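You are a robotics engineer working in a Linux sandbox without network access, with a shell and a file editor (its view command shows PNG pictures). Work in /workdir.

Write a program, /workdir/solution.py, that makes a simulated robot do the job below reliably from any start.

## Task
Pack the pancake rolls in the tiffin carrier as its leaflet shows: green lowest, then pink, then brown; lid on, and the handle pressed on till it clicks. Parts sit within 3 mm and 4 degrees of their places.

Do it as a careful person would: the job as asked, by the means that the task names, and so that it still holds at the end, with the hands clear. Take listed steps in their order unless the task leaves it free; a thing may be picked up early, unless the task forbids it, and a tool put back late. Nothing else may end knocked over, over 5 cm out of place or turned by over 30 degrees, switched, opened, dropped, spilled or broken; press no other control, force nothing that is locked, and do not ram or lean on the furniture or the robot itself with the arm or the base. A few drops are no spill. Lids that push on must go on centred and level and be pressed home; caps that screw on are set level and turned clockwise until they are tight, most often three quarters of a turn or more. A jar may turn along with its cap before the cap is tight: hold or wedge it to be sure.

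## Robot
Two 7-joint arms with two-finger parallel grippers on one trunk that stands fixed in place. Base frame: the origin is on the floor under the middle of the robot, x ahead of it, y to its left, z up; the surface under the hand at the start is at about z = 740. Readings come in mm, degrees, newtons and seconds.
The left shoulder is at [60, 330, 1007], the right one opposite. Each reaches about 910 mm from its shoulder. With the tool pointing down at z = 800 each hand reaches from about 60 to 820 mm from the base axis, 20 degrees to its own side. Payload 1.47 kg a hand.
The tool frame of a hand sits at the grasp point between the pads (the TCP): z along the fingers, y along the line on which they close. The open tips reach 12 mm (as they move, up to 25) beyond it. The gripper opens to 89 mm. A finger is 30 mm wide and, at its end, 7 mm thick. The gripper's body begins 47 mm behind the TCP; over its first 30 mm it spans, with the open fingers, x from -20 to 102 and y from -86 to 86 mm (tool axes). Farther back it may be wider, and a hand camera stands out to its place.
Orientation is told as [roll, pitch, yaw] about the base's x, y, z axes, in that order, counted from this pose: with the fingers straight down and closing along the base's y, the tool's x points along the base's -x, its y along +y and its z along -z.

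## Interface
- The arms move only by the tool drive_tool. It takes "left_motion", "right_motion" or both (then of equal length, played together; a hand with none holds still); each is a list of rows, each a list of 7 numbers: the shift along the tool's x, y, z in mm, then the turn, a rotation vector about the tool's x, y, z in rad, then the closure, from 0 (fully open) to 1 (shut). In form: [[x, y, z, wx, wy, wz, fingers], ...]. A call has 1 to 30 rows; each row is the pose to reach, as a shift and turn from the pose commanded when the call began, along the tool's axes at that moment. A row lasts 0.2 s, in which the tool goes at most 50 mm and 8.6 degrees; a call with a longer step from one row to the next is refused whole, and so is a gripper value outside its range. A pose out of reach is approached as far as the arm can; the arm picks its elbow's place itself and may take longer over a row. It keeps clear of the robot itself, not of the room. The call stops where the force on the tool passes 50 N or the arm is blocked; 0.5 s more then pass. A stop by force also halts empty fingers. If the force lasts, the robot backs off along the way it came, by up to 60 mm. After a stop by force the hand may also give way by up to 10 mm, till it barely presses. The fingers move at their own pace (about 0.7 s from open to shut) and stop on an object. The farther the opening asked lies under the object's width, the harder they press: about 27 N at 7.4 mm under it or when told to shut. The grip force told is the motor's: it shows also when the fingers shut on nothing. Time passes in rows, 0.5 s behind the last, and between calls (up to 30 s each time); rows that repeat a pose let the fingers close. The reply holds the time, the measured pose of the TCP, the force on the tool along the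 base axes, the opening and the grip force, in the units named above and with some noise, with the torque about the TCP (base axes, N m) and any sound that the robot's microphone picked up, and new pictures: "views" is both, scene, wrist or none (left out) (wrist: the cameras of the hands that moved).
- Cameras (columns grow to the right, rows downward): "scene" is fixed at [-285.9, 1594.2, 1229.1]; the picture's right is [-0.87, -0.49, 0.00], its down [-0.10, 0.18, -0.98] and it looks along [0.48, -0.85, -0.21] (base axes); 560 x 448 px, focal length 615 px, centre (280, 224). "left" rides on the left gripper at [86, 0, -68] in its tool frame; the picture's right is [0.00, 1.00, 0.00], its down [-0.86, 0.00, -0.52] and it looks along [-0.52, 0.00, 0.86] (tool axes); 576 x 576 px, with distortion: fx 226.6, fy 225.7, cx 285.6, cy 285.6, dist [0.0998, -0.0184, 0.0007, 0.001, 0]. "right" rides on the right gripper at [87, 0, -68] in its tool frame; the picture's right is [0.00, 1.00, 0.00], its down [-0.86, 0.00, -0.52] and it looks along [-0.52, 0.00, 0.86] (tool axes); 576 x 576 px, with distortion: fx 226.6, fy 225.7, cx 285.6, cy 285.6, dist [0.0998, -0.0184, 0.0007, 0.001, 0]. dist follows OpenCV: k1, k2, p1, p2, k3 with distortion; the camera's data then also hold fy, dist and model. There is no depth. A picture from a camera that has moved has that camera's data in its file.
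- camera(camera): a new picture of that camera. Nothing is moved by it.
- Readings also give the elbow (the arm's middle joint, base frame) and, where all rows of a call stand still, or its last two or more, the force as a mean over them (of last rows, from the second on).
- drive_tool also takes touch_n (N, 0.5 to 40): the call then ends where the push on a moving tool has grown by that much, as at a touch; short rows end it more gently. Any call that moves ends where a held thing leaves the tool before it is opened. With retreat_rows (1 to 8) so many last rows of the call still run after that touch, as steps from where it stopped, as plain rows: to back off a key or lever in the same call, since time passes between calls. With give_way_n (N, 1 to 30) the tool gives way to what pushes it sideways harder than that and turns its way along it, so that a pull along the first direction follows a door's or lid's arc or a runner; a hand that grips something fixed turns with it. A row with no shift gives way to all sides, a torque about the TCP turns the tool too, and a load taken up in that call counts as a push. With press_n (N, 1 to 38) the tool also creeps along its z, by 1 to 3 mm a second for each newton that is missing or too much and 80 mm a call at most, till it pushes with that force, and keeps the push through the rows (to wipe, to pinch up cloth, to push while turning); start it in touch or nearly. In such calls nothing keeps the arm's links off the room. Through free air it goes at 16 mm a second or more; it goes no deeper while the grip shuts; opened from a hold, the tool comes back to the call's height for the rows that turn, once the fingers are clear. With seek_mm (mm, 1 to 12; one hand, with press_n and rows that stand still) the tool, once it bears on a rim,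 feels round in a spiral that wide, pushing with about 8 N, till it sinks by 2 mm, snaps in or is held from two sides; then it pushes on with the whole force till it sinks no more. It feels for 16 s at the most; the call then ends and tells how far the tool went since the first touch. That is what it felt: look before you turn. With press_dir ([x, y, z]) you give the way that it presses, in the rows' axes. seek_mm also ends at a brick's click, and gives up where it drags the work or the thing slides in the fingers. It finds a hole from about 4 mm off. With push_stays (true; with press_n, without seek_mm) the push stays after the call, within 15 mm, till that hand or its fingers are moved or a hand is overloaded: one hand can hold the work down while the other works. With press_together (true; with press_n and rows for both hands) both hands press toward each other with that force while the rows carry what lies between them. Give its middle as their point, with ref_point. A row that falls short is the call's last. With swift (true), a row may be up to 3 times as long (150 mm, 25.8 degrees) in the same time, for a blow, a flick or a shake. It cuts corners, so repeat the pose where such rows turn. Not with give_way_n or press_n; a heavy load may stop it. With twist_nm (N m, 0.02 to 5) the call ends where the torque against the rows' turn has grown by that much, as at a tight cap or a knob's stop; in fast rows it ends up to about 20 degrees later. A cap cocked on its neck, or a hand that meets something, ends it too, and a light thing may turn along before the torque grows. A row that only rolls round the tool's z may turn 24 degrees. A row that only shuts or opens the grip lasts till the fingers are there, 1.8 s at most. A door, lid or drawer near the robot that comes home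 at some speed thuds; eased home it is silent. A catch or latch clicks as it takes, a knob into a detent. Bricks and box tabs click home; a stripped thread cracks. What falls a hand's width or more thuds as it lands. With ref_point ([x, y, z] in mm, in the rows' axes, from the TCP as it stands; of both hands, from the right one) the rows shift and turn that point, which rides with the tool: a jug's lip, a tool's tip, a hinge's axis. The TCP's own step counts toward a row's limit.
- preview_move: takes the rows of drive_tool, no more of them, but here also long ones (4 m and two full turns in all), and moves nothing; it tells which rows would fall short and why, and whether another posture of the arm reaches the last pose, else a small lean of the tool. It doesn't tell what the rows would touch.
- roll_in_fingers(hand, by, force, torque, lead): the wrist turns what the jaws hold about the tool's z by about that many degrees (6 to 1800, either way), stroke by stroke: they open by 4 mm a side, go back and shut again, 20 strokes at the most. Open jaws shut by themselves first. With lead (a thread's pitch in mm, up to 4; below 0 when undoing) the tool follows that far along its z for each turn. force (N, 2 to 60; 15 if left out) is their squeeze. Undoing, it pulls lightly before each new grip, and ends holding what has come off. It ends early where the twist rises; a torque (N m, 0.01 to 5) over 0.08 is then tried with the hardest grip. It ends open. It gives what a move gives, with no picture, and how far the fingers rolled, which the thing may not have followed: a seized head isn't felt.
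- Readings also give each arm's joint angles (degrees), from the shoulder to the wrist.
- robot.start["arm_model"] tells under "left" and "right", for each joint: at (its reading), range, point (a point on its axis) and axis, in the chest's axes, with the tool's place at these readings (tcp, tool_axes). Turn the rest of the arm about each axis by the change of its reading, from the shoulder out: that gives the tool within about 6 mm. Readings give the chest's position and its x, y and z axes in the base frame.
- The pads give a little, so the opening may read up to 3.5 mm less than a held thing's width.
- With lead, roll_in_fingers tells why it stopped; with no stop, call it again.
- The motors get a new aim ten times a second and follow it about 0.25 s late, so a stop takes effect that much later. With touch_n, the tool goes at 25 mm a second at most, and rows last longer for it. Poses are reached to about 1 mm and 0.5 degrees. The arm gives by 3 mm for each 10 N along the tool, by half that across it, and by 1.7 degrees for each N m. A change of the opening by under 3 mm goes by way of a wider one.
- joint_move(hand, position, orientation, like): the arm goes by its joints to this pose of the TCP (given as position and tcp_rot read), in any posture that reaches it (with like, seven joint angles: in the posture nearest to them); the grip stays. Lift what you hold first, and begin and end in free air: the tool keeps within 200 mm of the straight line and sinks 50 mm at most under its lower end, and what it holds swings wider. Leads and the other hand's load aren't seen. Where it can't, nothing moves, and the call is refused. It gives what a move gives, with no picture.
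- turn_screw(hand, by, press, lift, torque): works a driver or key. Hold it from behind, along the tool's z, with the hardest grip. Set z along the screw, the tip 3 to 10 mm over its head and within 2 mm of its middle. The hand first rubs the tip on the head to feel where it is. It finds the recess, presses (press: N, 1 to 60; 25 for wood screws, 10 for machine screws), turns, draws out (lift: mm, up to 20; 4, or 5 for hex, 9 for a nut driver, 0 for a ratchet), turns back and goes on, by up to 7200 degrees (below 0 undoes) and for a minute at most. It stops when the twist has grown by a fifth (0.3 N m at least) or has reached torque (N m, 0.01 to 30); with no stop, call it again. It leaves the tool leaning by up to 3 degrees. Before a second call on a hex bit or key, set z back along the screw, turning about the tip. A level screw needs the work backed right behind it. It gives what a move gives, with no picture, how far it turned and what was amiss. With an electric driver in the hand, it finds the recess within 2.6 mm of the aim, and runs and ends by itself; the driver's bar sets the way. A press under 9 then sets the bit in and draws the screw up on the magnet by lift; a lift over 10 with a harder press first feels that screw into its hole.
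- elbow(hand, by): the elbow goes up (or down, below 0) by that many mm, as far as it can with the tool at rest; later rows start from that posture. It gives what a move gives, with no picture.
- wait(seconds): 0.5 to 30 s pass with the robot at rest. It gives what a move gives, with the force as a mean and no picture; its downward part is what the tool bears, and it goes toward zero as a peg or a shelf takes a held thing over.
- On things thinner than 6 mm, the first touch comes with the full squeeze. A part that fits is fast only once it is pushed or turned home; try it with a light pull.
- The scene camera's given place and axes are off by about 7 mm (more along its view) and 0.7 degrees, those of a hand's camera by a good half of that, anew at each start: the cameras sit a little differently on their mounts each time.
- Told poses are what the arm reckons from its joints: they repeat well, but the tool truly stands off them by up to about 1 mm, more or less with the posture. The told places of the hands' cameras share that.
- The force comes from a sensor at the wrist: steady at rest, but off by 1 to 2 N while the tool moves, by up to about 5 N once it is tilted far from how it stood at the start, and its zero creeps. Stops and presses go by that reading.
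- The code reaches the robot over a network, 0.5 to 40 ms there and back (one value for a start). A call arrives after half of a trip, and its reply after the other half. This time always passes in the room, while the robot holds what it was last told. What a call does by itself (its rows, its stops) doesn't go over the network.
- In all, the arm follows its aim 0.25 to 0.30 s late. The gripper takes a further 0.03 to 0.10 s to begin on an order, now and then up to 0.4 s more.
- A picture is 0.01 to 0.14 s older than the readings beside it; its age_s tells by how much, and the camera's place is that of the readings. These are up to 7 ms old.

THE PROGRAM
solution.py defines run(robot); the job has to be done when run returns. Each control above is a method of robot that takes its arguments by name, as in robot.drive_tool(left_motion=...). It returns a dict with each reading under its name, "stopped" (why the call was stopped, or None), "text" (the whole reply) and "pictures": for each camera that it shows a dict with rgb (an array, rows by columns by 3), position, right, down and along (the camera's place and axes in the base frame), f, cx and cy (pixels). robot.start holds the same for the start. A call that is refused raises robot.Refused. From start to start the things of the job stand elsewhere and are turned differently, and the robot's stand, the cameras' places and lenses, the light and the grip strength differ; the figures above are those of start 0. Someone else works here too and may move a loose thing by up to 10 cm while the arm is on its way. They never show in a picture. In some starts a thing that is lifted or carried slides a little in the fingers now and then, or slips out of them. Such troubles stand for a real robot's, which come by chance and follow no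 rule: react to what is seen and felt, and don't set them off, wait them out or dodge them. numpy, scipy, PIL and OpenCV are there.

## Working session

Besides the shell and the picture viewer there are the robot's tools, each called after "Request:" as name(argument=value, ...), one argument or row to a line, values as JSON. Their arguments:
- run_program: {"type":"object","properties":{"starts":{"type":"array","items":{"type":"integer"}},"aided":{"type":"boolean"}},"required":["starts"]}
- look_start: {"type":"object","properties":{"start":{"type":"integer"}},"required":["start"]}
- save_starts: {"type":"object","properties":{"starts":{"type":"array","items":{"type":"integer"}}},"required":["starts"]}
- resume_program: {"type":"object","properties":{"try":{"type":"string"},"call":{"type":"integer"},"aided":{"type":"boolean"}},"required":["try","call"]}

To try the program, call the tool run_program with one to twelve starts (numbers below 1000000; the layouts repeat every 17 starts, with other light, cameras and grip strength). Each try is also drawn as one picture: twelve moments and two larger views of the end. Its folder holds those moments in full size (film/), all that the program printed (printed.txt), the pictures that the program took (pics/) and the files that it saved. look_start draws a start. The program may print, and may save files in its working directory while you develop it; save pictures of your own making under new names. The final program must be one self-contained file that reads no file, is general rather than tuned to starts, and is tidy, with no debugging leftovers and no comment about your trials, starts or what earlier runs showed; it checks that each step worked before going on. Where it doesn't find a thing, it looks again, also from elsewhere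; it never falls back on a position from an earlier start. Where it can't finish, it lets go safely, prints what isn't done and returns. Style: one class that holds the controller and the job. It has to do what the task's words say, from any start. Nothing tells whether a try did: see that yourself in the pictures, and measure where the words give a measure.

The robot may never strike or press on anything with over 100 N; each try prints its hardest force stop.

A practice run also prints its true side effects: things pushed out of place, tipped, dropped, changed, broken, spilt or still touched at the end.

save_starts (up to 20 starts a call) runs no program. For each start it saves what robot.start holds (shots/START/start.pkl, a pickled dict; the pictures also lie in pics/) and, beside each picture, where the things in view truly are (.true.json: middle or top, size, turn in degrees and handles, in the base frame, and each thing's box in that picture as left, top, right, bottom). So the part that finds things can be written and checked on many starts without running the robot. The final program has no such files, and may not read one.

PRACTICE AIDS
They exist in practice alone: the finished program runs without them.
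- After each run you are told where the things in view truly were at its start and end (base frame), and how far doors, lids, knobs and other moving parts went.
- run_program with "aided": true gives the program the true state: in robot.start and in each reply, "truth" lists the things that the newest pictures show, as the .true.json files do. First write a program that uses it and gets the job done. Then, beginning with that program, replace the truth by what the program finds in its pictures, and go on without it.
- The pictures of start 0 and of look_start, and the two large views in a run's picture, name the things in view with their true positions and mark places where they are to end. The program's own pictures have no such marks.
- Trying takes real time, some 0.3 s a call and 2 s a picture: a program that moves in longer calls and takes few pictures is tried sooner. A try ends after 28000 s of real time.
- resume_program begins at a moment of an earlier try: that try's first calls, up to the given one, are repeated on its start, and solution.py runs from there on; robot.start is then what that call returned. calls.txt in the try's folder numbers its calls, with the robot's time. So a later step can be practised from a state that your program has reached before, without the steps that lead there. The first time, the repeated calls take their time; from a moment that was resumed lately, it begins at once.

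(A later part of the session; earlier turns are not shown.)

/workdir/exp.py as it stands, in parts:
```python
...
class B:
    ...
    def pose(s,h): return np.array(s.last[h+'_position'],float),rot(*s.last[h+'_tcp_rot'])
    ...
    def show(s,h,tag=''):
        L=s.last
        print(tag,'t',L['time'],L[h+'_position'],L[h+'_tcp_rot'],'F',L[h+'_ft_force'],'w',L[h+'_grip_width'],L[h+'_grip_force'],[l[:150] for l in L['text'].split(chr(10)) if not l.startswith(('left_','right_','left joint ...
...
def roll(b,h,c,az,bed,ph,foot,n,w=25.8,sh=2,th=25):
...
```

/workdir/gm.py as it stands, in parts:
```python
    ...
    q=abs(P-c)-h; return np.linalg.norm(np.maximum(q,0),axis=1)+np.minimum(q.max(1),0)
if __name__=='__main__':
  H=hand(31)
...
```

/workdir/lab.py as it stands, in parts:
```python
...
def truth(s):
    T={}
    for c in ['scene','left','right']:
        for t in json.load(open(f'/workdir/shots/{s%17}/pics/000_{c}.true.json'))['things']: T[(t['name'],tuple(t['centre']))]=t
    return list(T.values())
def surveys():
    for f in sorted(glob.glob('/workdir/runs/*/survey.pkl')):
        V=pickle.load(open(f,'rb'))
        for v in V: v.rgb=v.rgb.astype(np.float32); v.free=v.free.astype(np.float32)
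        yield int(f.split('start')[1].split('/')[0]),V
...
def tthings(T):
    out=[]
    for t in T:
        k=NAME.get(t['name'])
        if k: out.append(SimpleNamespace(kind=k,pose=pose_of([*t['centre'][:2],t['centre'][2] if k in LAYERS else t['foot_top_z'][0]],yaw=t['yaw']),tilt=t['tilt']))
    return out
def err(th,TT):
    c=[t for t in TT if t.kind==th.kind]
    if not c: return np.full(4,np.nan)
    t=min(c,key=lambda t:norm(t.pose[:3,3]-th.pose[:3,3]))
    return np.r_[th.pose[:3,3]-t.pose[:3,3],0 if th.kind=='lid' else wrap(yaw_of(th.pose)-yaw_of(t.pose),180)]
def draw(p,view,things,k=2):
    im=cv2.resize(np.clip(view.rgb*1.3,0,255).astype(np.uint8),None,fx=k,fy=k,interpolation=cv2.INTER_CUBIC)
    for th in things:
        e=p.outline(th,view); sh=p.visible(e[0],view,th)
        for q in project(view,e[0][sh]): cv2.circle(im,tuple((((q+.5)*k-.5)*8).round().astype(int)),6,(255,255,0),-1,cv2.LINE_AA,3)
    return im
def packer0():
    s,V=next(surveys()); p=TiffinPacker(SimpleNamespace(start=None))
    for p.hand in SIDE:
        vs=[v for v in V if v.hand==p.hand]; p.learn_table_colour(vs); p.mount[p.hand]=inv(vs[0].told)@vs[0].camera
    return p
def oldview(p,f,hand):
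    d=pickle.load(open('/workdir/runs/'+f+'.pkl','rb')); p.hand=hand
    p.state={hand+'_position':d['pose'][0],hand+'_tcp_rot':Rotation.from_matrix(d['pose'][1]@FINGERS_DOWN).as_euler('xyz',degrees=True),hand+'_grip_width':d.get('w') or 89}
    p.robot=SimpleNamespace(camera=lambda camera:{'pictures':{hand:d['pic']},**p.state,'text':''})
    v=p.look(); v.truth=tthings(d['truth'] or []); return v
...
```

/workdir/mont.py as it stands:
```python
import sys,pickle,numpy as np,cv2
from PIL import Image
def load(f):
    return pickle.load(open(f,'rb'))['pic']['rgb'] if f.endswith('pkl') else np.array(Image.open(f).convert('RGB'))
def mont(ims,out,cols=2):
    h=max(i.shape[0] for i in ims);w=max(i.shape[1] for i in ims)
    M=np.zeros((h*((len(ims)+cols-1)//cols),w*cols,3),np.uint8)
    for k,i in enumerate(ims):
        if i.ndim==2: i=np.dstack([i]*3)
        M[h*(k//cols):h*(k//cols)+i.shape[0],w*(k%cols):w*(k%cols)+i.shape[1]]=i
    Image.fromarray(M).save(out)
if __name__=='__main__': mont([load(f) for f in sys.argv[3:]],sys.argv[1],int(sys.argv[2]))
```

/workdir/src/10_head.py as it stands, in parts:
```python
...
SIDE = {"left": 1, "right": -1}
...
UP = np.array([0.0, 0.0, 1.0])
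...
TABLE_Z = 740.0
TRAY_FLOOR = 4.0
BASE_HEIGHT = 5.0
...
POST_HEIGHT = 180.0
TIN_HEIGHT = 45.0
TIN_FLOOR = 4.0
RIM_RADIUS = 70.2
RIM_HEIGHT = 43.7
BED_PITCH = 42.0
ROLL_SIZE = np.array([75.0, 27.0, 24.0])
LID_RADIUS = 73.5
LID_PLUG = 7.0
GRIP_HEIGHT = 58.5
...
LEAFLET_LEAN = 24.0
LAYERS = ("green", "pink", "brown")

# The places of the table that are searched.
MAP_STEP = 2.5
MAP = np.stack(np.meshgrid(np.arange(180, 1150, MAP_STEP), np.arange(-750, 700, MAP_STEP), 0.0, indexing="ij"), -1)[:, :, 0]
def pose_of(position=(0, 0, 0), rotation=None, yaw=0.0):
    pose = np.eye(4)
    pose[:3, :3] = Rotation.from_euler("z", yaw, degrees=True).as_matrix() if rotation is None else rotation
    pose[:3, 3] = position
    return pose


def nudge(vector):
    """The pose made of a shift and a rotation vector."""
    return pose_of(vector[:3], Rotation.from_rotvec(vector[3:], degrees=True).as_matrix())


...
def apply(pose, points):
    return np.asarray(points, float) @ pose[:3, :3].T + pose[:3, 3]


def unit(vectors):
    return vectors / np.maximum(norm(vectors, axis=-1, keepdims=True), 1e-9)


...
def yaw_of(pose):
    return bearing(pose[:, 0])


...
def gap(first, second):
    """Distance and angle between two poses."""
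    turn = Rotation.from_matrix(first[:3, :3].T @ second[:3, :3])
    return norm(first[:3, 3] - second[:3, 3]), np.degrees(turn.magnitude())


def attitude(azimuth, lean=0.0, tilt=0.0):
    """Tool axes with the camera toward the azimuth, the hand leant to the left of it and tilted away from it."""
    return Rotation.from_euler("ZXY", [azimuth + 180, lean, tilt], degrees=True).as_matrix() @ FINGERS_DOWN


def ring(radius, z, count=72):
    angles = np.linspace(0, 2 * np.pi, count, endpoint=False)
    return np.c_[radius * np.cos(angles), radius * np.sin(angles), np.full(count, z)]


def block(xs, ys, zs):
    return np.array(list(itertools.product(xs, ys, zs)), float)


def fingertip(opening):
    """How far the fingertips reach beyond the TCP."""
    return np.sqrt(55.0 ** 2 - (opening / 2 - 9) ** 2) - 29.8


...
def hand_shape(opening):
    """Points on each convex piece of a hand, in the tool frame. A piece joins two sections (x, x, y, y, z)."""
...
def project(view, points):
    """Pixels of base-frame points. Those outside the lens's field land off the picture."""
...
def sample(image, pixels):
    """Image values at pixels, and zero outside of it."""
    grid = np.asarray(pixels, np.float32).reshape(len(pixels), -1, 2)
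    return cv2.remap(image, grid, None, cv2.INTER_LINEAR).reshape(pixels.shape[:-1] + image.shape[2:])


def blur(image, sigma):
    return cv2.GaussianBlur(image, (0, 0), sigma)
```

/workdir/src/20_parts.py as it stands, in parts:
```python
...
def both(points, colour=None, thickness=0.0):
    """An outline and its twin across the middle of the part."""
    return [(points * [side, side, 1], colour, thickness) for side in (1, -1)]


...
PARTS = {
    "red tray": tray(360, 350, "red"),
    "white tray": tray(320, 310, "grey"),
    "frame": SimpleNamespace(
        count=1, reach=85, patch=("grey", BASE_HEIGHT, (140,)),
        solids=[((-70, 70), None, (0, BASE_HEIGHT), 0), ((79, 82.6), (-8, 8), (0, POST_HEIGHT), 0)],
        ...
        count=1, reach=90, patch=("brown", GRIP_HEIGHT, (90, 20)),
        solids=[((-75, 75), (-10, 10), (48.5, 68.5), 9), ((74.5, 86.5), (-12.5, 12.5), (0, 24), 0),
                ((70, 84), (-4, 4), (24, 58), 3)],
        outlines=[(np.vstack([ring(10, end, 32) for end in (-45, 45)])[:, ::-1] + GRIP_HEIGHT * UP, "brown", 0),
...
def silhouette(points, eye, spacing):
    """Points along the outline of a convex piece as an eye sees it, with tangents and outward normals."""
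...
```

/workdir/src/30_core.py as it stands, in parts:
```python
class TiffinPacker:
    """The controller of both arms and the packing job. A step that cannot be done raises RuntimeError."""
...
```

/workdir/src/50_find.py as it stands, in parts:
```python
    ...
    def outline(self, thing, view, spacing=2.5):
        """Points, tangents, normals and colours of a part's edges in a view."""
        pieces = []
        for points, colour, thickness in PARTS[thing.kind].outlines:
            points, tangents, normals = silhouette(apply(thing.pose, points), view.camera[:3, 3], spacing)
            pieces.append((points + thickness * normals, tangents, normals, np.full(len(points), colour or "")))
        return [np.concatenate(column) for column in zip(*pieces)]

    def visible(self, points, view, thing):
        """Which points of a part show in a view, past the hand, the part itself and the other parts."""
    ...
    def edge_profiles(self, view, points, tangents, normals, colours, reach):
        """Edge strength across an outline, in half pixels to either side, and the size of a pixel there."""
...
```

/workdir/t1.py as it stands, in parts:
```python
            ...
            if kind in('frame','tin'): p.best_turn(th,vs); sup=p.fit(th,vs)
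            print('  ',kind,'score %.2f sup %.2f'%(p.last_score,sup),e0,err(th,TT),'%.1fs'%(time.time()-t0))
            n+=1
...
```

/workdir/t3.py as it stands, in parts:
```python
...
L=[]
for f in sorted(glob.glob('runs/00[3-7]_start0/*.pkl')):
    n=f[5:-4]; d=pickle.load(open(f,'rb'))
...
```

View /tmp/a.png

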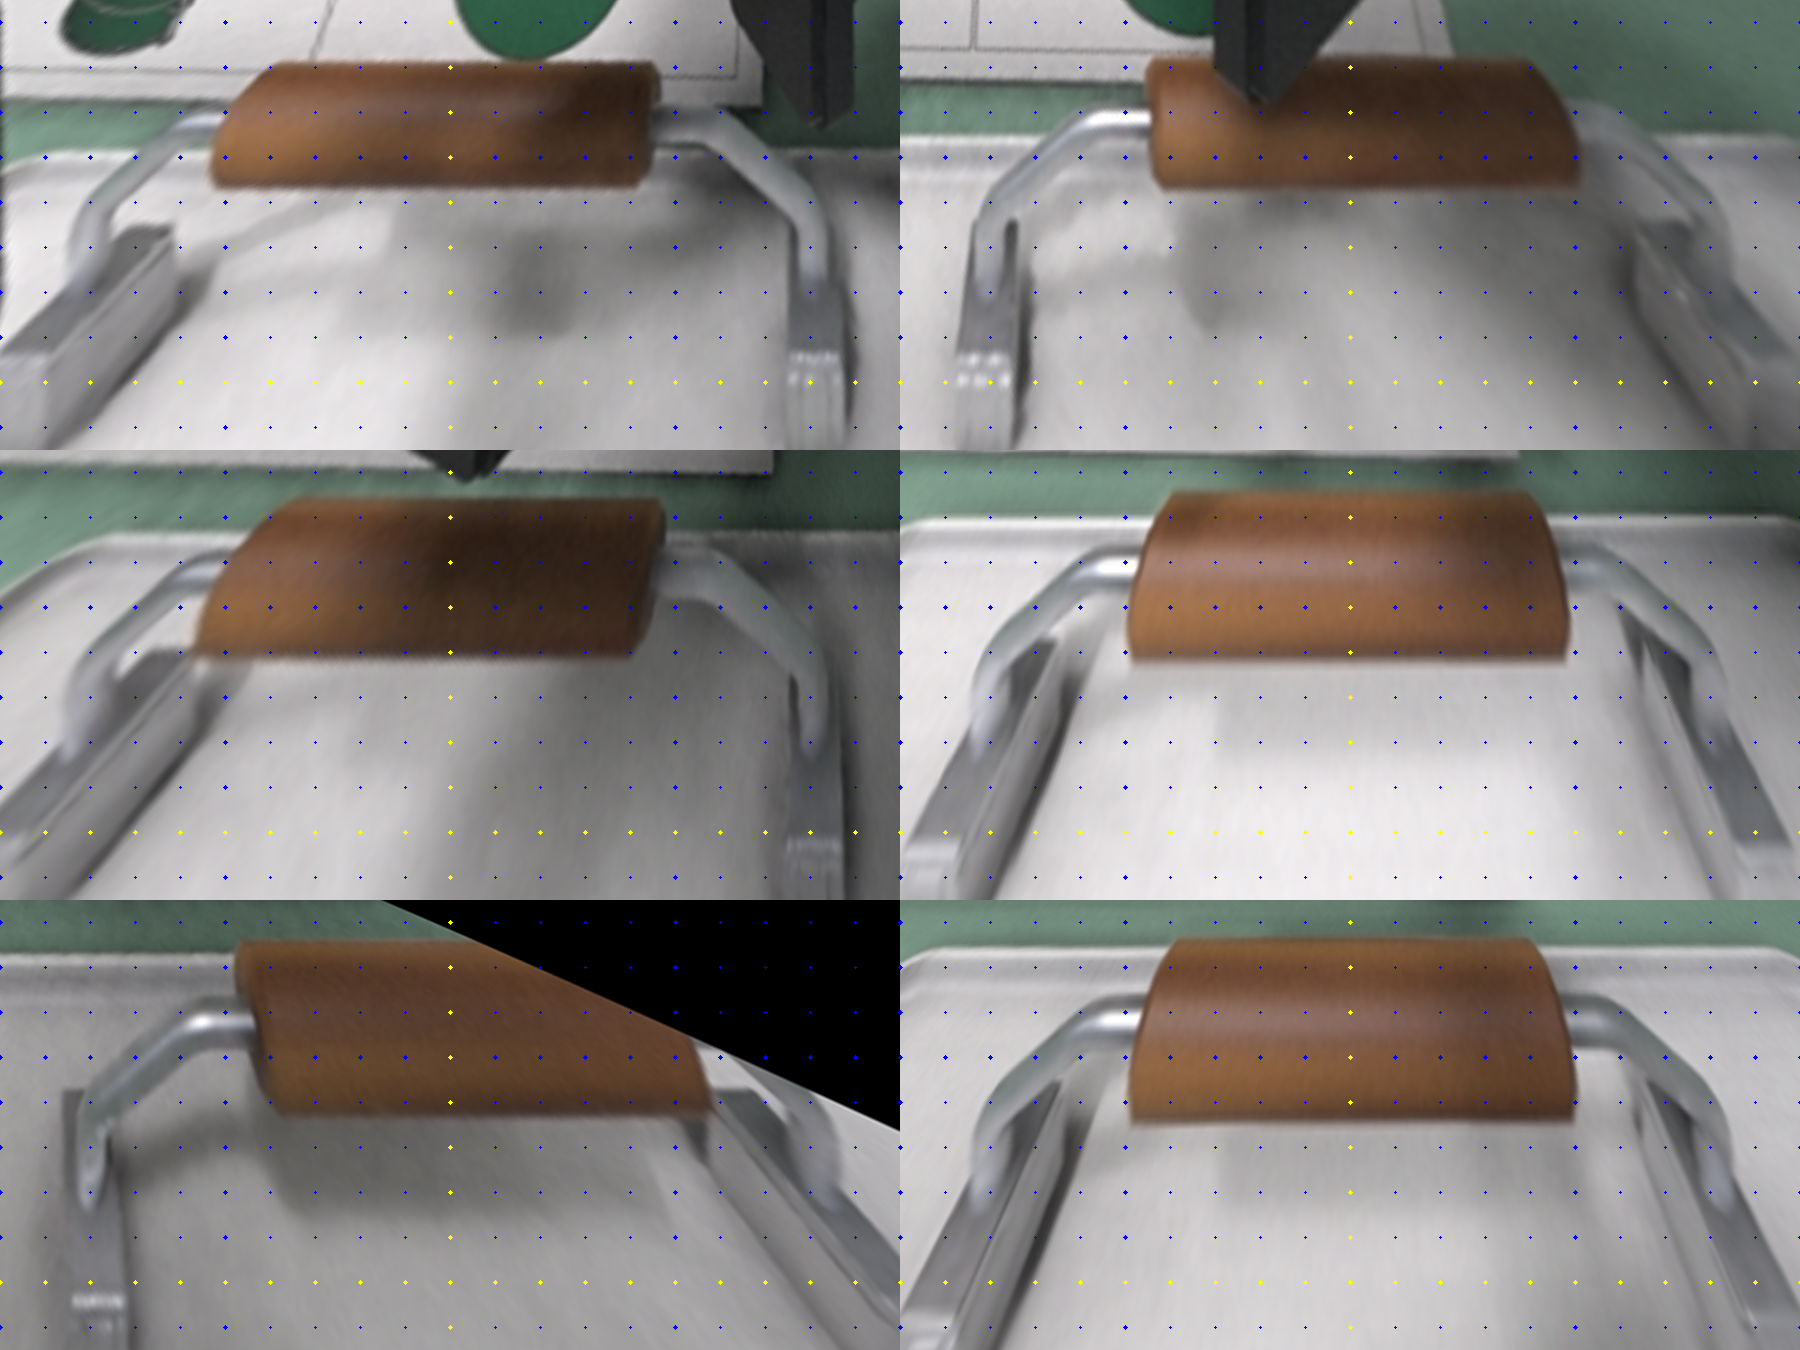

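```bash
cd /workdir && cat > calib.py <<'E'
from lab import *
def turned(*prof,n=48): return np.vstack([ring(r,z,n) for r,z in prof])
def rollsk(q):
    around = np.linspace(0, 2 * np.pi, 32, endpoint=False)
    section = np.c_[np.cos(around), np.sin(around)]
    section = np.sign(section) * abs(section) ** (q[0]/10) * q[1:3]
    profile = ((q[3], 1.0), (q[4], 0.9), (q[5], 0.7), (q[6], 0.4))
    return np.vstack([np.c_[np.full(32, end * x), section * scale] for x, scale in profile for end in (1, -1)])
M={'handle':([10,43,8.3,45,57,80.7,37,3.2,74.7,86.7,12.5,22,58.5],lambda q:[(turned((q[2],-q[3]),(q[0],-q[1]),(q[0],q[1]),(q[2],q[3]))[:,::-1]+q[12]*UP,'brown',0),*both(np.array([[q[4],0,q[12]],[q[5],0,q[6]]]),None,q[7]),*both(block(q[8:10],(-q[10],q[10]),(0,q[11])))]),
'tin':([70.2,43.7,1.3,65,4,87.5,13,38,42,84.5,10.3,41],lambda q:[(ring(q[0],q[1]),'dark',q[2]),(ring(q[0],q[1]),'light',-q[2]),(ring(q[3],q[4]),'leaf',0),*both(block((70.5,q[5]),(-q[6],q[6]),q[7:9])),*both(block((70.8,q[9]),(-q[10],q[10]),q[11:12]))]),
'lid':([73.5,7,8.5,12.5,22,34.5],lambda q:[(turned((q[0],q[1]),(q[0],q[2]),n=72),None,0),(turned((q[3],q[4]),(q[3],q[5]),(q[3]-1.5,36)),'dark',0)]),
'frame':([70,5,82.5,8,4,79.3,82.4,172,3],lambda q:[(ring(q[0],q[1]),'grey',0),*both(block((69.6,q[2]),(-q[3],q[3]),[q[4]]),'grey'),*both(np.vstack([block(q[5:7],(-q[3],q[3]),(0,q[7])),block((80,81.6),(-q[8],q[8]),[180])]))]),
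'roll':([8.5,13.5,12,27,33.5,36,37.4],None)}
def oldviews(p):
  for f in sorted(glob.glob('runs/00[3-7]_start0/*.pkl')):
    n=f[5:-4]; d=pickle.load(open(f,'rb'))
    if d['pose'] is None: continue
    b=n.split('/')[1]
    yield oldview(p,n,'right' if b[0] in 'hrabc' or b.startswith('leaf') else 'left')
def calib(p,V,name,far=300):
    kinds=LAYERS if name=='roll' else [name]; q0=np.array(M[name][0],float); q=q0.copy()
    mk=lambda q,k:[(rollsk(q),k,0)] if name=='roll' else M[name][1](q)
    obs=[(v,t) for v in V for t in v.truth if t.kind in kinds and norm(v.camera[:3,3]-t.pose[:3,3])<far and p.visible(p.outline(t,v,8)[0],v,t).mean()>.4][:60]
    for v,t in obs: t.p0=t.pose
    for it in range(3):
        for k in kinds: PARTS[k].outlines=mk(q,k)
        D=[]
        for v,t in obs:
            p=getattr(v,'p',p)
            p.things=v.truth; t.pose=t.p0; sup=p.fit(t,[v],(2,2,1,1,1,2))
            if sup<.45: continue
            E=p.outline(t,v); ids=np.concatenate([np.full(len(silhouette(apply(t.pose,o[0]),v.camera[:3,3],2.5)[0]),i) for i,o in enumerate(PARTS[t.kind].outlines)])
            sh=p.visible(E[0],v,t); E=[c[sh] for c in E]; ids=ids[sh]
            st,px=p.edge_profiles(v,*E,3); b=(st*np.exp(-(np.arange(-6,7)/6)**2))[:,1:-1].argmax(1)+1; r=np.arange(len(b))
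            a0,a1,a2=st[r,b-1],st[r,b],st[r,b+1]; off=(b-6+((a2-a0)/np.maximum(4*a1-2*(a0+a2),1e-6)).clip(-1,1))/2; ok=a1>.08
            Q=apply(inv(t.pose),E[0]+E[2]*(off*px)[:,None]); N=E[2]@t.pose[:3,:3]
            d=inv(t.p0)@t.pose
            D.append((Q[ok],N[ok],ids[ok],px[ok],t.kind,np.r_[d[:3,3],Rotation.from_matrix(d[:3,:3]).as_rotvec(degrees=True)],sup))
        def res(x):
            out=[(x[:len(q)]-q0)/1.0]; O=mk(x[:len(q)],kinds[0])
            for j,(Q,N,ids,px,k,d,_) in enumerate(D):
                u=x[len(q)+6*j:][:6]; h=np.zeros(len(Q))
                for i,o in enumerate(O):
                    m=ids==i
                    if m.any(): h[m]=(N[m]@o[0].T).max(1)+o[2]
                out+=[(h+N@u[:3]+np.radians(np.cross(Q,N))@u[3:]-(N*Q).sum(1))/px]+[(d+u)/[.7,.7,.6,.4,.4,.5]*.3]*30
            return np.concatenate(out)
        r=least_squares(res,np.r_[q,np.zeros(6*len(D))],loss='soft_l1',f_scale=.4,max_nfev=8); q=r.x[:len(q)]
        e=np.array([d[5] for d in D]); print(name,len(D),q,'sup %.2f'%np.mean([d[6] for d in D]),'mean',e.mean(0),'sd',e.std(0),flush=True)
if __name__=='__main__':
    p=packer0(); V=list(oldviews(p))
    for n in sys.argv[1:]: calib(p,V,n,{'frame':400,'roll':200}.get(n,300))
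E
sed -i 's/solids=\[((-75, 75), (-10, 10), (48.5, 68.5), 9), ((74.5, 86.5), (-12.5, 12.5), (0, 24), 0),/solids=[((-45, 45), (-10, 10), (48.5, 68.5), 9), ((74.7, 86.7), (-12.5, 12.5), (0, 22), 0),/; s/((70, 84), (-4, 4), (24, 58), 3)\],/((40, 62), (-3, 3), (54, 61.5), 3), ((65, 73), (-3, 3), (44, 52), 3), ((76, 84), (-3, 3), (20, 42), 3)],/' src/20_parts.py
export OMP_NUM_THREADS=1 OPENBLAS_NUM_THREADS=1; (python calib.py handle lid frame > /tmp/c1.txt 2>&1 & python calib.py tin roll >/tmp/c2.txt 2>&1; wait); cat /tmp/c1.txt /tmp/c2.txt
```

```text
handle 20 [10.28 42.5   8.31 44.67 57.64 80.93 37.27  3.15 74.6  85.82 12.22 21.95 58.36] sup 0.75 mean [ 0.46  0.27 -0.03 -0.03  0.02  0.06] sd [0.49 0.29 0.22 0.28 0.09 0.14]
handle 20 [10.28 42.54  8.25 44.67 57.55 81.01 37.37  3.11 74.65 85.74 12.16 22.06 58.48] sup 0.81 mean [ 0.42  0.15  0.05 -0.1  -0.03  0.04] sd [0.34 0.26 0.17 0.25 0.12 0.1 ]
handle 20 [10.28 42.59  8.25 44.67 57.49 81.04 37.42  3.11 74.67 85.72 12.16 22.07 58.47] sup 0.80 mean [ 0.41  0.13  0.01 -0.09 -0.03  0.04] sd [0.34 0.29 0.18 0.24 0.13 0.1 ]
lid 7 [72.47  6.56 10.6  12.25 21.73 33.88] sup 0.86 mean [-0.34 -0.53  0.23  0.05 -0.1  -0.01] sd [1.   0.56 0.87 0.37 0.14 0.03]
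lid 7 [71.8  10.9  12.21 12.07 22.   35.11] sup 0.88 mean [-0.34 -0.53  0.11 -0.02 -0.07  0.02] sd [0.51 0.53 0.45 0.2  0.11 0.05]
lid 7 [71.69 10.95 12.31 12.04 21.38 35.24] sup 0.89 mean [-0.24 -0.34 -0.14 -0.01 -0.02 -0.01] sd [0.5  0.56 0.39 0.11 0.17 0.03]
frame 1 [ 70.89   5.23  82.5    7.96   3.93  82.33  82.4  172.02   3.18] sup 0.76 mean [-0.93 -0.19  0.02 -0.2  -0.01 -0.18] sd [0. 0. 0. 0. 0. 0.]
frame 1 [ 70.89   5.29  82.5    7.94   3.94  82.31  82.32 172.03   3.31] sup 0.78 mean [-0.08  0.04  0.06 -0.09 -0.26 -0.09] sd [0. 0. 0. 0. 0. 0.]
frame 1 [ 70.89   5.3   82.5    7.95   3.94  82.25  82.24 172.04   3.18] sup 0.78 mean [-0.13  0.04  0.08 -0.09 -0.26 -0.09] sd [0. 0. 0. 0. 0. 0.]
tin 43 [70.15 44.86  1.2  65.28  5.18 87.06 13.21 42.26 41.57 84.45 10.58 42.07] sup 0.69 mean [-0.12 -0.18  0.74  0.34 -0.01  0.21] sd [0.54 0.86 0.42 0.44 0.25 0.33]
tin 43 [70.09 44.8   1.17 65.29  5.04 86.97 13.29 42.07 42.06 84.37 10.59 41.99] sup 0.72 mean [-0.05 -0.37 -0.16  0.22 -0.06  0.08] sd [0.58 0.7  0.41 0.34 0.2  0.14]
tin 43 [70.01 44.93  1.16 65.23  5.19 86.85 13.28 42.25 42.25 84.28 10.58 42.13] sup 0.73 mean [-0.05 -0.4  -0.04  0.23 -0.05  0.07] sd [0.6  0.68 0.44 0.36 0.22 0.15]
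roll 11 [ 8.74 13.01 12.25 26.77 33.41 35.99 37.26] sup 0.71 mean [-0.    0.24 -0.15  0.   -0.02 -0.02] sd [0.34 0.76 0.13 0.01 0.06 0.3 ]
roll 11 [ 8.61 12.94 12.37 27.67 33.16 36.   37.26] sup 0.84 mean [-0.01  0.35 -0.01  0.   -0.03 -0.16] sd [0.38 0.54 0.11 0.01 0.07 0.27]
roll 12 [ 8.6  12.9  12.38 28.28 33.31 35.96 37.25] sup 0.81 mean [ 0.36  0.92  0.    0.   -0.03 -0.11] sd [1.2  1.87 0.13 0.01 0.07 0.37]
```

```bash
cd /workdir && python -c "
from lab import *
d=pickle.load(open('shots/0/start.pkl','rb'))
for h in SIDE:
  m=d['arm_model'][h]; print(m if not isinstance(m,dict) else {k:v for k,v in m.items()})
print(len(hand_shape(27).points)); print(d.keys())
" | cut -c1-1500; grep -h -i "stop\|heard\|left the\|short" runs/00[5-7]*/printed.txt | cut -c1-330 | awk '{print}' | sed -n '1,40p' | sed 's/.*\[\x27/[/' | sort | uniq | cut -c1-220 | head -20
```

```text
{'at': [39.57, -15.18, -14.32, 120.03, -3.78, 74.75, -153.3], 'range': [[-175.0, 175.0], [-116.0, 118.0], [-175.0, 175.0], [-3.0, 181.0], [-175.0, 175.0], [-95.0, 178.0], [-175.0, 175.0]], 'point': [[60.0, 330.0, 0.0], [60.0, 330.0, 0.0], [0.9, 378.9, 282.8], [47.0, 357.6, 296.1], [362.6, 204.4, 280.5], [362.6, 204.4, 280.5], [430.4, 170.1, 183.5]], 'axis': [[0.0, 0.0, -1.0], [0.6371, 0.7708, 0.0], [0.2018, -0.1668, -0.9651], [0.4332, 0.899, -0.0648], [-0.8615, 0.4341, 0.2633], [0.4498, 0.8932, -0.0011], [0.0007, 0.0009, 1.0]], 'slides': [False, False, False, False, False, False, False], 'tcp': [430.3, 170.0, 33.7], 'tool_axes': [[-1.0, 0.0005, 0.0007], [0.0005, 1.0, -0.0009], [-0.0007, -0.0009, -1.0]]}
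{'at': [56.95, -19.3, -29.14, 116.06, -9.36, 81.05, -149.36], 'range': [[-175.0, 175.0], [-116.0, 118.0], [-175.0, 175.0], [-3.0, 181.0], [-175.0, 175.0], [-95.0, 178.0], [-175.0, 175.0]], 'point': [[60.0, -330.0, 0.0], [60.0, -330.0, 0.0], [7.2, -411.2, 276.5], [52.2, -388.8, 291.7], [359.9, -221.1, 314.0], [359.9, -221.1, 314.0], [425.3, -182.3, 217.1]], 'axis': [[0.0, 0.0, 1.0], [-0.8382, 0.5454, 0.0], [-0.1803, -0.277, 0.9438], [-0.4815, 0.8616, 0.1609], [0.8497, 0.5039, -0.1553], [-0.51, 0.8602, 0.0002], [0.0001, 0.0003, -1.0]], 'slides': [False, False, False, False, False, False, False], 'tcp': [425.3, -182.2, 67.3], 'tool_axes': [[-1.0, -0.0004, -0.0001], [-0.0004, 1.0, 0.0003], [0.0001, 0.0003, -1.0]]}
1508
dict_keys(['stopped', 'text', 'time', 'left_position', 'left_tcp_rot', 'left_ft_force', 'left_ft_torque', 'left_grip_width', 'left_grip_force', 'left_joint angles', 'left_elbow', 'right_position', 'right_tcp_rot', 'right_ft_force', 'right_ft_torque', 'right_grip_width', 'right_grip_force', 'right_joint angles', 'right_elbow', 'chest position', 'chest axes', 'pictures', 'arm_model'])
 t 222.7 [478.9, 58.6, 917.1] [-0.2, 14.7, -176.7] F [0.3, -0.7, 0.8] w 25.0 26.9 ["stopped in row 9 (left hand): the force on the tool changed by as much as was asked; the commanded pose now lies on the row's line, as f
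STOP stopped in row 28 (left hand): the force on the tool changed by as much as was asked; the commanded pose now lies on the row's line, as far along as the tool got [416.11499133  48.77822078 780.84507367] [416.5  49.2
[heard: snap', "stopped in row 14 (right hand): the force on the tool changed by as much as was asked; the commanded pose now lies on the row's line, as far along as "]
[stopped in row 3 (right hand): the held thing left the tool; the commanded pose is now the measured one']
down t 106.0 [476.7, 24.4, 788.9] [13.1, 24.2, -170.6] F [0.3, -0.9, 0.2] w 26.9 0.1 ["right joints allow a turn about the tool's z of: [90.0, -260.0]", 'stopped in row 16 (right hand): the force on the tool changed by a
down t 129.1 [479.2, 56.4, 784.9] [-0.1, 15.0, -175.8] F [-0.2, 0.1, 0.4] w 25.4 1.0 ["right joints allow a turn about the tool's z of: [170.0, -260.0]", 'stopped in row 17 (right hand): the force on the tool changed by 
down t 152.9 [478.5, 20.1, 781.5] [16.2, 21.4, -169.9] F [1.0, -0.4, 0.4] w 23.0 1.3 ["stopped in row 17 (right hand): the force on the tool changed by as much as was asked; the commanded pose now lies on the row's line,
down t 180.2 [416.6, 48.4, 834.7] [-0.2, 15.0, -86.2] F [0.2, -0.6, 0.2] w 5.9 26.1 ["stopped in row 19 (left hand): the force on the tool changed by as much as was asked; the commanded pose now lies on the row's line, a
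down t 202.3 [415.7, 49.0, 880.7] [0.3, 15.0, -86.0] F [0.7, -0.3, 0.6] w 5.9 26.2 ["stopped in row 9 (left hand): the force on the tool changed by as much as was asked; the commanded pose now lies on the row's line, as 
down t 32.6 [416.5, 49.2, 789.6] [-0.1, 15.0, -86.2] F [0.3, 0.3, 0.4] T [-0.03, 0.08, 0.0] w 5.9 26.3 J [14.6, 23.3, 29.2, 120.1, -26.7, 53.9, 155.3] {'stopped': "stopped in row 28 (left hand): the force on the tool cha
down t 84.0 [474.0, 91.2, 789.1] [-12.8, 24.6, 178.6] F [0.6, 0.0, -0.1] w 26.1 0.2 ["right joints allow a turn about the tool's z of: [180.0, -280.0]", 'stopped in row 15 (right hand): the force on the tool changed by a
```

```bash
cd /workdir && cat > src/20_parts.py <<'E'


def lathe(*profile):
    return np.vstack([ring(radius, z, 48) for radius, z in profile])


def roll_skin():
    section = ring(1, 0, 32)[:, :2]
    section = np.sign(section) * abs(section) ** 0.86 * [13.0, 12.3]
    profile = ((27.7, 1.0), (33.3, 0.9), (36.0, 0.7), (37.3, 0.4))
    return np.vstack([np.c_[np.full(32, end * x), section * scale] for x, scale in profile for end in (1, -1)])


def both(points, colour="", thickness=0.0):
    """An outline and its twin across the middle of the part."""
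    return [(np.multiply(points, [side, side, 1]), colour, thickness) for side in (1, -1)]


def part(patch, solids, outlines, count=1, stance=(0, 0, 0, 0, 0, 0), openings=None):
    """The model of a kind of part.

    patch: colour, height and size (or diameter) of what shows best from above.
    solids: spans of |x|, |y| and z (or of radius and z) and the rounding of the blocks that it is made of.
    outlines: points, colour and thickness of the convex pieces whose edges show in pictures.
    stance: its pose at rest, from the floor under the patch.
    openings: of the fingers, to go round it, to hold it, as they then read, and to let it go.
    """
    skin = np.vstack([points for points, _, _ in outlines])
    return SimpleNamespace(patch=patch, solids=solids, outlines=outlines, count=count, stance=nudge(np.array(stance)),
                           openings=openings, skin=skin, radius=norm(skin, axis=1).max() + 3)


def tray(length, width, colour):
    x, y = length / 2, width / 2
    return part(patch=(colour, 8, (length, width)),
                solids=[((-x, x), (-y, y), (-20, TRAY_FLOOR), 0), ((x - 8, x), (-y, y), (0, 12), 2),
                        ((-x, x), (y - 8, y), (0, 12), 2)],
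                outlines=[(block((-x, x), (-y, y), [11]), colour, 0)])


PARTS = {
    "red tray": tray(360, 350, "red"),
    "white tray": tray(320, 310, "grey"),
    "frame": part(
        patch=("grey", BASE_HEIGHT, (140,)),
        solids=[((-70, 70), None, (0, BASE_HEIGHT), 0), ((79, 82.6), (-8, 8), (0, POST_HEIGHT), 0)],
        outlines=[(ring(70.5, BASE_HEIGHT), "grey", 0), *both(block((70, 82.5), (-8, 8), [4]), "grey"),
                  *both(np.vstack([block((79.5, 82.4), (-8, 8), (0, 172)), block((80, 82), (-3, 3), [POST_HEIGHT])]))]),
    "leaflet": part(
        patch=("grey", 5, (420, 40)), stance=(0, -20, 0, -LEAFLET_LEAN, 0, 0),
        solids=[((-210, 210), (-2, 12), (0, 297), 0)],
        outlines=[(block((-210, 210), [0], (0, 297)), "", 0)]),
    "tin": part(
        count=3, patch=("leaf", TIN_FLOOR + 3, (126,)), openings=(24, 0, 6, 16),
        solids=[((-68, 68), None, (0, TIN_FLOOR), 0), ((68.4, 71.4), None, (0, TIN_HEIGHT), 1),
                ((70, 87.5), (10.5, 13), (40, 42), 0), ((84.5, 87.5), (-13, 13), (40, 42), 0),
                ((16.5, 25.5), (-51, 51), (1, 12), 4.4)],
        outlines=[(ring(70.1, 43.8), "dark", 1.2), (ring(70.1, 43.8), "light", -1.2), (ring(65.2, TIN_FLOOR), "leaf", 0),
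                  *both(block((70.5, 87), (-13.2, 13.2), [41])), *both(block((70.8, 84.4), (-10.6, 10.6), [41]))]),
    "lid": part(
        patch=("black", 30, (25,)), openings=(45, 0, 25, 40),
        solids=[((-73.5, 73.5), None, (4, 11), 3), ((-12, 12), None, (0, 36), 2)],
        outlines=[(ring(71.8, 11.5), "light", 0), (lathe((12, 21.5), (12, 35), (10.5, 36)), "dark", 0)]),
    "handle": part(
        patch=("brown", GRIP_HEIGHT, (90, 20)), openings=(42, 0, 20.5, 38),
        solids=[((-45, 45), (-10, 10), (48.5, 68.5), 9), ((74.7, 86.3), (-12.3, 12.3), (0, 22), 0),
                ((40, 62), (-3, 3), (54, 61.5), 3), ((65, 73), (-3, 3), (44, 52), 3), ((76, 84), (-3, 3), (20, 42), 3)],
        outlines=[(lathe((8.3, -44.7), (10.3, -42.6), (10.3, 42.6), (8.3, 44.7))[:, ::-1] + GRIP_HEIGHT * UP, "brown", 0),
                  *both([[57.5, 0, GRIP_HEIGHT], [81, 0, 37.4]], thickness=3.1),
                  *both(block((74.8, 86), (-12.2, 12.2), (0, 22)))]),
    **{colour: part(
        count=3, patch=(colour, 14, (75, 28)), stance=(0, 0, ROLL_MIDDLE, 0, 0, 0), openings=(39, 24.5, 25.3, 29.2),
        solids=[((-37.5, 37.5), (-13.5, 13.5), (-12, 12), 11)],
        outlines=[(roll_skin(), colour, 0)]) for colour in LAYERS},
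}

# Spans of log(red / green), log(blue / green) and log(brightness), counted from the table's own.
COLOURS = {
    "table": ((-0.14, 0.09), (-0.16, 0.09), (-1.6, 1)),
    "grey": ((0.11, 0.33), (0.0, 0.3), (-0.9, 2)),
    "black": ((-0.2, 0.35), (0.05, 0.5), (-5, -0.9)),
    "red": ((0.8, 2), (-0.3, 0.2), (-2.5, 1)),
    "leaf": ((-0.9, -0.03), (-0.9, -0.16), (-2.8, -0.2)),
    "green": ((-0.7, 0.1), (-2, -0.4), (-2, 1)),
    "pink": ((0.42, 1.2), (0.18, 0.6), (-1.6, 1)),
    "brown": ((0.33, 0.9), (-0.5, 0.14), (-2.6, 0.5)),
}


def distance_to(thing, points):
    """Signed distances from base-frame points to a part."""
    x, y, z = np.moveaxis((points - thing.pose[:3, 3]) @ thing.pose[:3, :3], -1, 0)
    nearest = np.inf
    for xs, ys, zs, rounding in PARTS[thing.kind].solids:
        spans = ((abs(x), xs), (abs(y), ys), (z, zs)) if ys else ((np.hypot(x, y), xs), (z, zs))
        beyond = np.array([np.maximum(low - value, value - high) + rounding for value, (low, high) in spans])
        nearest = np.minimum(nearest, norm(beyond.clip(0), axis=0) + beyond.max(axis=0).clip(None, 0) - rounding)
    return nearest


def silhouette(points, eye, spacing):
    """Points along the outline of a convex piece as an eye sees it, with tangents and outward normals."""
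    ahead = unit(points.mean(axis=0) - eye)
    right = unit(np.cross(ahead, [0.6, 0.8, 0.01]))
    flat = (points - eye) @ np.c_[right, np.cross(ahead, right)] / ((points - eye) @ ahead).clip(1)[:, None]
    corners = points[cv2.convexHull(flat.astype(np.float32), returnPoints=False)[:, 0]]
    sides = np.roll(corners, -1, axis=0) - corners
    ends = np.cumsum(norm(sides, axis=1))
    along = np.arange(spacing / 2, ends[-1], spacing)
    index = np.searchsorted(ends, along)
    tangents = unit(sides[index])
    outline = corners[index] + sides[index] - tangents * (ends[index] - along)[:, None]
    return outline, tangents, unit(np.cross(tangents, outline - eye))


@lru_cache(maxsize=None)
def grips(kind):
    """The ways to hold a part: the tool's pose in the part's frame, and how awkward that is."""
    def grip(point, azimuth, lean, tilt, depth, best_tilt):
        axes = attitude(azimuth, lean, tilt)
        return (pose_of(point + axes[:, 2] * (depth - fingertip(PARTS[kind].openings[2])), axes),
                ((tilt - best_tilt) / 28) ** 2 + (lean / 22) ** 2)

    if kind == "tin":
        return [grip([0, 69.5 * side, TIN_HEIGHT - 24], azimuth, 0, tilt, 0, 12)
                for side, azimuth, tilt in block((1, -1), (0, 180), (-12, -5, 3, 12, 20, 28, 35))]
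    if kind == "lid":
        return [grip(27 * UP, azimuth, 0, tilt, 7 - tilt / 8, 15)
                for azimuth, tilt in block(range(0, 360, 20), (5, 15, 25, 35, 45))]
    if kind == "handle":
        return [grip(GRIP_HEIGHT * UP, azimuth, lean, tilt, 12, 15)
                for azimuth, lean, tilt in block((0, 180), range(-40, 41, 10), (-15, -5, 5, 15, 25, 35))]
    return [grip(0, azimuth, lean, tilt, min(3.0, 11.5 - abs(tilt) * 0.22 - abs(lean) * 0.38), 15)
            for azimuth, lean, tilt in block((0, 180), (-16, -13, -9, 0, 9, 13, 16), (-22, -10, 0, 10, 18, 24, 30, 36))]
E
cat > src/50_find.py <<'E'

    # ---------------------------------------------------------------- finding parts

    @staticmethod
    def tints(rgb):
        logs = np.log(rgb + 6)
        return np.stack([logs[..., 0] - logs[..., 1], logs[..., 2] - logs[..., 1], np.log(rgb.mean(axis=-1) + 6)], -1)

    def learn_table_colour(self, views):
        tints = np.vstack([self.tints(blur(view.rgb, 1.5))[view.free > 0] for view in views])
        greenish = (tints[:, 0] < -0.1) & (tints[:, 0] > -0.45) & (tints[:, 1] > -0.35)
        self.table_colour[self.hand] = np.median(tints[greenish], axis=0)

    def likeness(self, rgb, colour, hand):
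        """From 0 to 1, how well pixels of a hand's camera match a named colour."""
        tints, (low, high) = self.tints(rgb) - self.table_colour[hand], np.array(COLOURS[colour], np.float32).T
        inside = np.minimum(tints - low, high - tints) / np.float32([0.1, 0.16, 0.4])
        return np.clip(0.5 + inside.min(axis=-1), 0, 1)

    def others(self, *these):
        """The parts whose places are known, but for these."""
        return [thing for thing in self.things if thing.pose is not None and all(thing is not this for this in these)]

    @staticmethod
    def outline(thing, view, spacing=2.5):
        """Points, tangents, normals and colours of a part's edges in a view."""
        pieces = []
        for points, colour, thickness in PARTS[thing.kind].outlines:
            points, tangents, normals = silhouette(apply(thing.pose, points), view.camera[:3, 3], spacing)
            pieces.append((points + thickness * normals, tangents, normals, np.full(len(points), colour)))
        return [np.concatenate(column) for column in zip(*pieces)]

    def visible(self, points, view, thing):
        """Which points of a part show in a view, past the hand, the part itself and the other parts."""
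        shown = sample(view.free, project(view, points)) > 0.99
        way = view.camera[:3, 3] - points
        steps = np.minimum(np.r_[4:70:2.0, 70:260:3.0], norm(way, axis=1)[:, None])
        probes = points[:, None] + unit(way)[:, None] * steps[..., None]
        for other in [thing] * (thing.kind not in LAYERS) + self.others(thing):
            near = shown[:, None] & (norm(probes - other.pose[:3, 3], axis=2) < PARTS[other.kind].radius)
            if near.any():
                near[near] = distance_to(other, probes[near]) < (-0.7 if other is thing else 0.5)
                shown &= ~near.any(axis=1)
        return shown

    def share_visible(self, thing, view):
        return self.visible(self.outline(thing, view, 8)[0], view, thing).mean()

    def edge_profiles(self, view, points, tangents, normals, colours, reach):
        """Edge strength across an outline, in half pixels to either side, and the size of a pixel there."""
        centres = project(view, points)
        along = unit(project(view, points + 0.1 * tangents) - centres)
        outward = (project(view, points + 0.1 * normals) - centres) * 10
        outward -= along * (outward * along).sum(axis=1, keepdims=True)
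        steps = np.arange(-2 * reach - 5, 2 * reach + 6) / 2
        lines = centres[:, None] + unit(outward)[:, None] * steps[:, None]
        rgb = sum(sample(view.rgb, lines + along[:, None] * shift) for shift in (-2, -1, 0, 1, 2)) / 5
        rgb = (rgb[:, :-2] + rgb[:, 1:-1] + rgb[:, 2:]) / 3
        inner, outer = rgb[:, :-8], rgb[:, 8:]
        strength = norm(rgb[:, 5:-3] - rgb[:, 3:-5], axis=2) / (rgb.mean(axis=(1, 2))[:, None] + 25)
        for colour in set(colours) - {""}:
            rows = colours == colour
            if colour in COLOURS:
                fall = self.likeness(inner[rows], colour, view.hand) - self.likeness(outer[rows], colour, view.hand)
                strength[rows] *= np.clip(2 * fall, 0, 1)
            else:
                strength[rows] *= (inner[rows].sum(axis=2) < outer[rows].sum(axis=2)) == (colour == "dark")
        strength *= sample(view.free, lines[:, 5:-5]) > 0.5
        return strength, 1 / np.maximum(norm(outward, axis=1), 1e-3)

    def match_edges(self, thing, view, reach):
        """For each visible outline point: how it moves with the part, and its edge's distance and strength."""
        edges = self.outline(thing, view)
        shown = self.visible(edges[0], view, thing)
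        if not shown.any():
            return np.zeros((0, 6)), np.zeros(0), np.zeros(0)
        points, tangents, normals, colours = (column[shown] for column in edges)
        strength, pixel = self.edge_profiles(view, points, tangents, normals, colours, reach)
        before, here, after = strength[:, :-2], strength[:, 1:-1], strength[:, 2:]
        offsets = (np.arange(1 - 2 * reach, 2 * reach)
                   + ((after - before) / np.maximum(4 * here - 2 * (after + before), 1e-6)).clip(-1, 1)) / 2
        peaks = (here > before) * (here >= after) * here ** 2 / (here ** 2 + 0.07 ** 2)
        best = np.arange(len(points)), (peaks * np.exp(-(offsets / reach) ** 2)).argmax(axis=1)
        local, facing = apply(inv(thing.pose), points), normals @ thing.pose[:3, :3]
        return np.c_[facing, np.radians(np.cross(local, facing))] / pixel[:, None], offsets[best], peaks[best]

    def fit(self, thing, views, freedom=RESTING, searches=(12, 8, 5, 3, 2, 2)):
        """Moves a part's pose onto the edges that the views show. Gives the share of its outline that is found.

        The freedom is how far off the pose may be, along and about the part's own axes.
        """
        prior, change, stiffness = thing.pose, np.zeros(6), 4 / np.square(freedom)
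        fewest, found = 0.2 * len(self.outline(thing, views[0])[0]), 0.0
        for reach in searches:
            rows, misses, weights = map(np.concatenate, zip(*(self.match_edges(thing, view, reach) for view in views)))
            step = np.zeros(6)
            for scale in (reach, reach / 2, reach / 4, reach / 4):
                trust = weights / (1 + ((misses - rows @ step) / scale) ** 2) ** 2
                step = np.linalg.solve(rows.T * trust @ rows + np.diag(stiffness),
                                       rows.T @ (trust * misses) - stiffness * change)
            change += step
            thing.pose = prior @ nudge(change)
            found = weights @ (abs(misses - rows @ step) < 1.3) / max(len(rows), fewest)
        return found

    def confirm(self, thing, views, enough=0.45, **options):
        """Whether the views show a part about where it is believed to be. If so, its pose is refined."""
        believed = thing.pose
        if self.fit(thing, views, **options) < enough:
            thing.pose = believed
        return thing.pose is not believed

    def best_turn(self, thing, views):
        """Turns a round part so that its lugs or posts lie on the strongest edges."""
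        def score(pose):
            total = 0.0
            for view in views:
                edges = self.outline(SimpleNamespace(kind=thing.kind, pose=pose), view)
                outer = norm(apply(inv(pose), edges[0])[:, :2], axis=1) > 74
                strength = self.edge_profiles(view, *(column[outer] for column in edges), 2)[0].max(axis=1)
                total += np.sum(strength / (strength + 0.1))
            return total

        thing.pose = max((thing.pose @ pose_of(yaw=yaw) for yaw in range(-90, 90, 2)), key=score)

    def from_above(self, views, colour, level):
        """A map of how well each place at a height matches a colour; zero where no view shows it."""
        ground, total, seen = MAP + level * UP, 0, 0
        for view in views:
            pixels = project(view, ground)
            weight = sample(view.free, pixels) * (300 / norm(ground - view.camera[:3, 3], axis=2)) ** 4
            total = total + weight * sample(self.likeness(blur(view.rgb, 0.8), colour, view.hand), pixels)
            seen = seen + weight
        return (total / np.maximum(seen, 0.02)).astype(np.float32)

    def find_table_corner(self, views):
        """Finds the table's far right corner, by which the walls and the shelf are placed."""
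        table = self.from_above(views, "table", TABLE_Z)
        rows, columns = (np.flatnonzero(table.sum(axis=axis) * MAP_STEP > 200) for axis in (1, 0))
        self.corner = MAP[rows[-1], columns[0]] + TABLE_Z * UP

    def floor_under(self, place):
        trays = [thing for thing in self.others() if "tray" in thing.kind]
        return TABLE_Z + TRAY_FLOOR * any(distance_to(thing, np.r_[place[:2], TABLE_Z]) < 0 for thing in trays)

    def candidates(self, kind, views, floor=None):
        """Poses at which the views show a part's patch of colour, the likeliest first."""
        colour, height, size = PARTS[kind].patch
        match = self.from_above(views, colour, (floor or TABLE_Z + 2) + height)
        for thing in self.others():
            if colour == "grey" == PARTS[thing.kind].patch[0] and thing.kind != kind:
                match *= distance_to(thing, MAP + (TABLE_Z + 2) * UP) > 2
        half = int(norm(size) / 2 / MAP_STEP) + 8
        offsets = (np.indices((2 * half + 1,) * 2).transpose(1, 2, 0) - half) * MAP_STEP
        yaws = np.arange(-180, 0, min(10.0, 900 / size[0])) if len(size) == 2 else [0.0]
        scores, poses = [], []
        for yaw in yaws:
            local = abs(offsets @ pose_of(yaw=yaw)[:2, :2]) if len(size) == 2 else norm(offsets, axis=2)[..., None]
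            beyond = (local - np.array(size) / 2).max(axis=2)
            inside, around = beyond < 0, (beyond > 2) & (beyond < 12)
            scores.append(cv2.filter2D(match, -1, inside / inside.sum() - around / around.sum()))
        score, turn = np.max(scores, axis=0), np.argmax(scores, axis=0)
        score *= (MAP[..., 0] < self.corner[0] - 80) & (MAP[..., 1] > self.corner[1])
        while score.max() > 0.15 and len(poses) < PARTS[kind].count + 6:
            at = np.unravel_index(score.argmax(), score.shape)
            place = MAP[at] + (floor or self.floor_under(MAP[at])) * UP
            poses.append(pose_of(place, yaw=yaws[turn[at]]) @ PARTS[kind].stance)
            score[norm(MAP - MAP[at], axis=2) < np.clip(0.6 * size[0], 30, 60)] = 0
        return poses

    def identify(self, thing, poses, views):
        """Takes the first of the poses that no twin has and that the part's outline bears out, if there is one."""
        twins = [other.pose[:3, 3] for other in self.others(thing) if other.kind == thing.kind]
        for pose in poses:
            if any(norm(pose[:3, 3] - twin) < 0.5 * PARTS[thing.kind].radius for twin in twins):
                continue
            thing.pose = pose
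            best = sorted(views, key=lambda view: -self.share_visible(thing, view) / gap(view.camera, pose)[0])[:3]
            if self.share_visible(thing, best[0]) < 0.25:
                continue
            if thing.kind in ("frame", "tin") and self.fit(thing, best) > 0.2:
                self.best_turn(thing, best)
            if self.confirm(thing, best, enough=0.5):
                return True
        thing.pose = None
        return False
E
python - <<'E'
s=open('/workdir/src/10_head.py').read()
s=s.replace('''RIM_RADIUS = 70.2
RIM_HEIGHT = 43.7
''','').replace('ROLL_SIZE = np.array([75.0, 27.0, 24.0])','ROLL_MIDDLE = 12.0').replace('LID_RADIUS = 73.5\n','')
s=s.replace('''# The places of the table''','''# How far a believed pose may be off, along and about a part's own axes.
RESTING = (8, 8, 1, 0.3, 0.3, 8)
LOOSE = (4, 4, 3, 3, 3, 4)

# The places of the table''')
open('/workdir/src/10_head.py','w').write(s)
E
cat > t1.py <<'E'
from lab import *
import time
for s,V in surveys():
    if str(s) not in sys.argv[1:]: continue
    p=TiffinPacker(SimpleNamespace(start=None)); TT=tthings(truth(s))
    for p.hand in SIDE: p.learn_table_colour([v for v in V if v.hand==p.hand])
    t0=time.time();p.find_table_corner(V); print('start',s,p.corner)
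    f0=p.fit; sups=[]
    def fit(*a,**k): r=f0(*a,**k); sups.append(round(float(r),2)); return r
    p.fit=fit
    for kind in PARTS:
        poses=p.candidates(kind,V)
        for n in range(PARTS[kind].count):
            th=SimpleNamespace(kind=kind,pose=None); p.things.append(th); sups.clear()
            ok=p.identify(th,poses,V)
            e=err(th,TT) if ok else None
            if not ok or not (abs(e)<2.5).all() or sups[-1]<.65: print('  ',kind,sups,ok and th.pose[:3,3],ok and round(yaw_of(th.pose),1),e)
    print(time.time()-t0)
    mont([draw(p,V[i],p.others()) for i in (2,8)],f'/tmp/s{s}.png',2)
E
export OMP_NUM_THREADS=1 OPENBLAS_NUM_THREADS=1; (python t1.py 0 1 7 10 > /tmp/c1.txt 2>&1 & python t1.py 11 13 16 >/tmp/c2.txt 2>&1; wait); cat /tmp/c1.txt /tmp/c2.txt
```

```text
start 0 [ 995. -530.  740.]
   red tray [0.75] [630.47 370.81 738.77] -89.8 [nan nan nan nan]
   leaflet [] False False None
27.338884353637695
start 1 [1027.5 -477.5  740. ]
   red tray [0.72] [680.36 421.3  739.14] -89.8 [nan nan nan nan]
   leaflet [] False False None
25.085643529891968
start 10 [1032.5 -527.5  740. ]
   red tray [0.72] [681.26 370.03 738.55] -90.0 [nan nan nan nan]
   frame [0.31, 0.61] [721.71  62.4  740.84] -85.3 [-1.29 -0.6   0.84  0.71]
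   leaflet [] False False None
   handle [0.73] [ 760.25 -334.24  743.2 ] -103.9 [-2.75  1.76  3.2  -0.92]
26.288066625595093
start 7 [1027.5 -480.   740. ]
   red tray [0.56] [681.04 419.74 738.55] -89.9 [nan nan nan nan]
   leaflet [] False False None
   tin [0.56, 0.64] [766.9  329.74 744.97] 45.2 [-0.1  -0.26  0.97  0.19]
   handle [0.71] [781.51 -79.23 743.3 ] -74.8 [-3.49 -2.23  3.3   1.2 ]
   pink [0.62] [ 364.19 -112.33  751.95] -54.6 [-0.81 -2.33 -0.05  0.4 ]
24.160468339920044
start 11 [ 995.  -527.5  740. ]
   red tray [0.75] [631.83 371.25 739.24] -89.8 [nan nan nan nan]
   frame [0.16, 0.17, 0.21, 0.57] [608.89  71.14 740.14] 90.1 [0.89 1.14 0.14 0.13]
   leaflet [] False False None
   handle [0.64] [744.74 -62.76 743.02] -106.0 [-0.26 -0.76  3.02  1.03]
26.84708261489868
start 13 [ 992.5 -630.   740. ]
   red tray [0.75] [631.5  270.29 738.21] -90.0 [nan nan nan nan]
   leaflet [] False False None
25.109962224960327
start 16 [1035. -530.  740.]
   red tray [0.73] [661.26 368.65 738.48] -84.3 [nan nan nan nan]
   frame [0.63, 0.62] [743.8   50.73 739.81] -1.6 [-0.2  -0.27 -0.19  0.36]
   leaflet [] False False None
26.037928342819214
```

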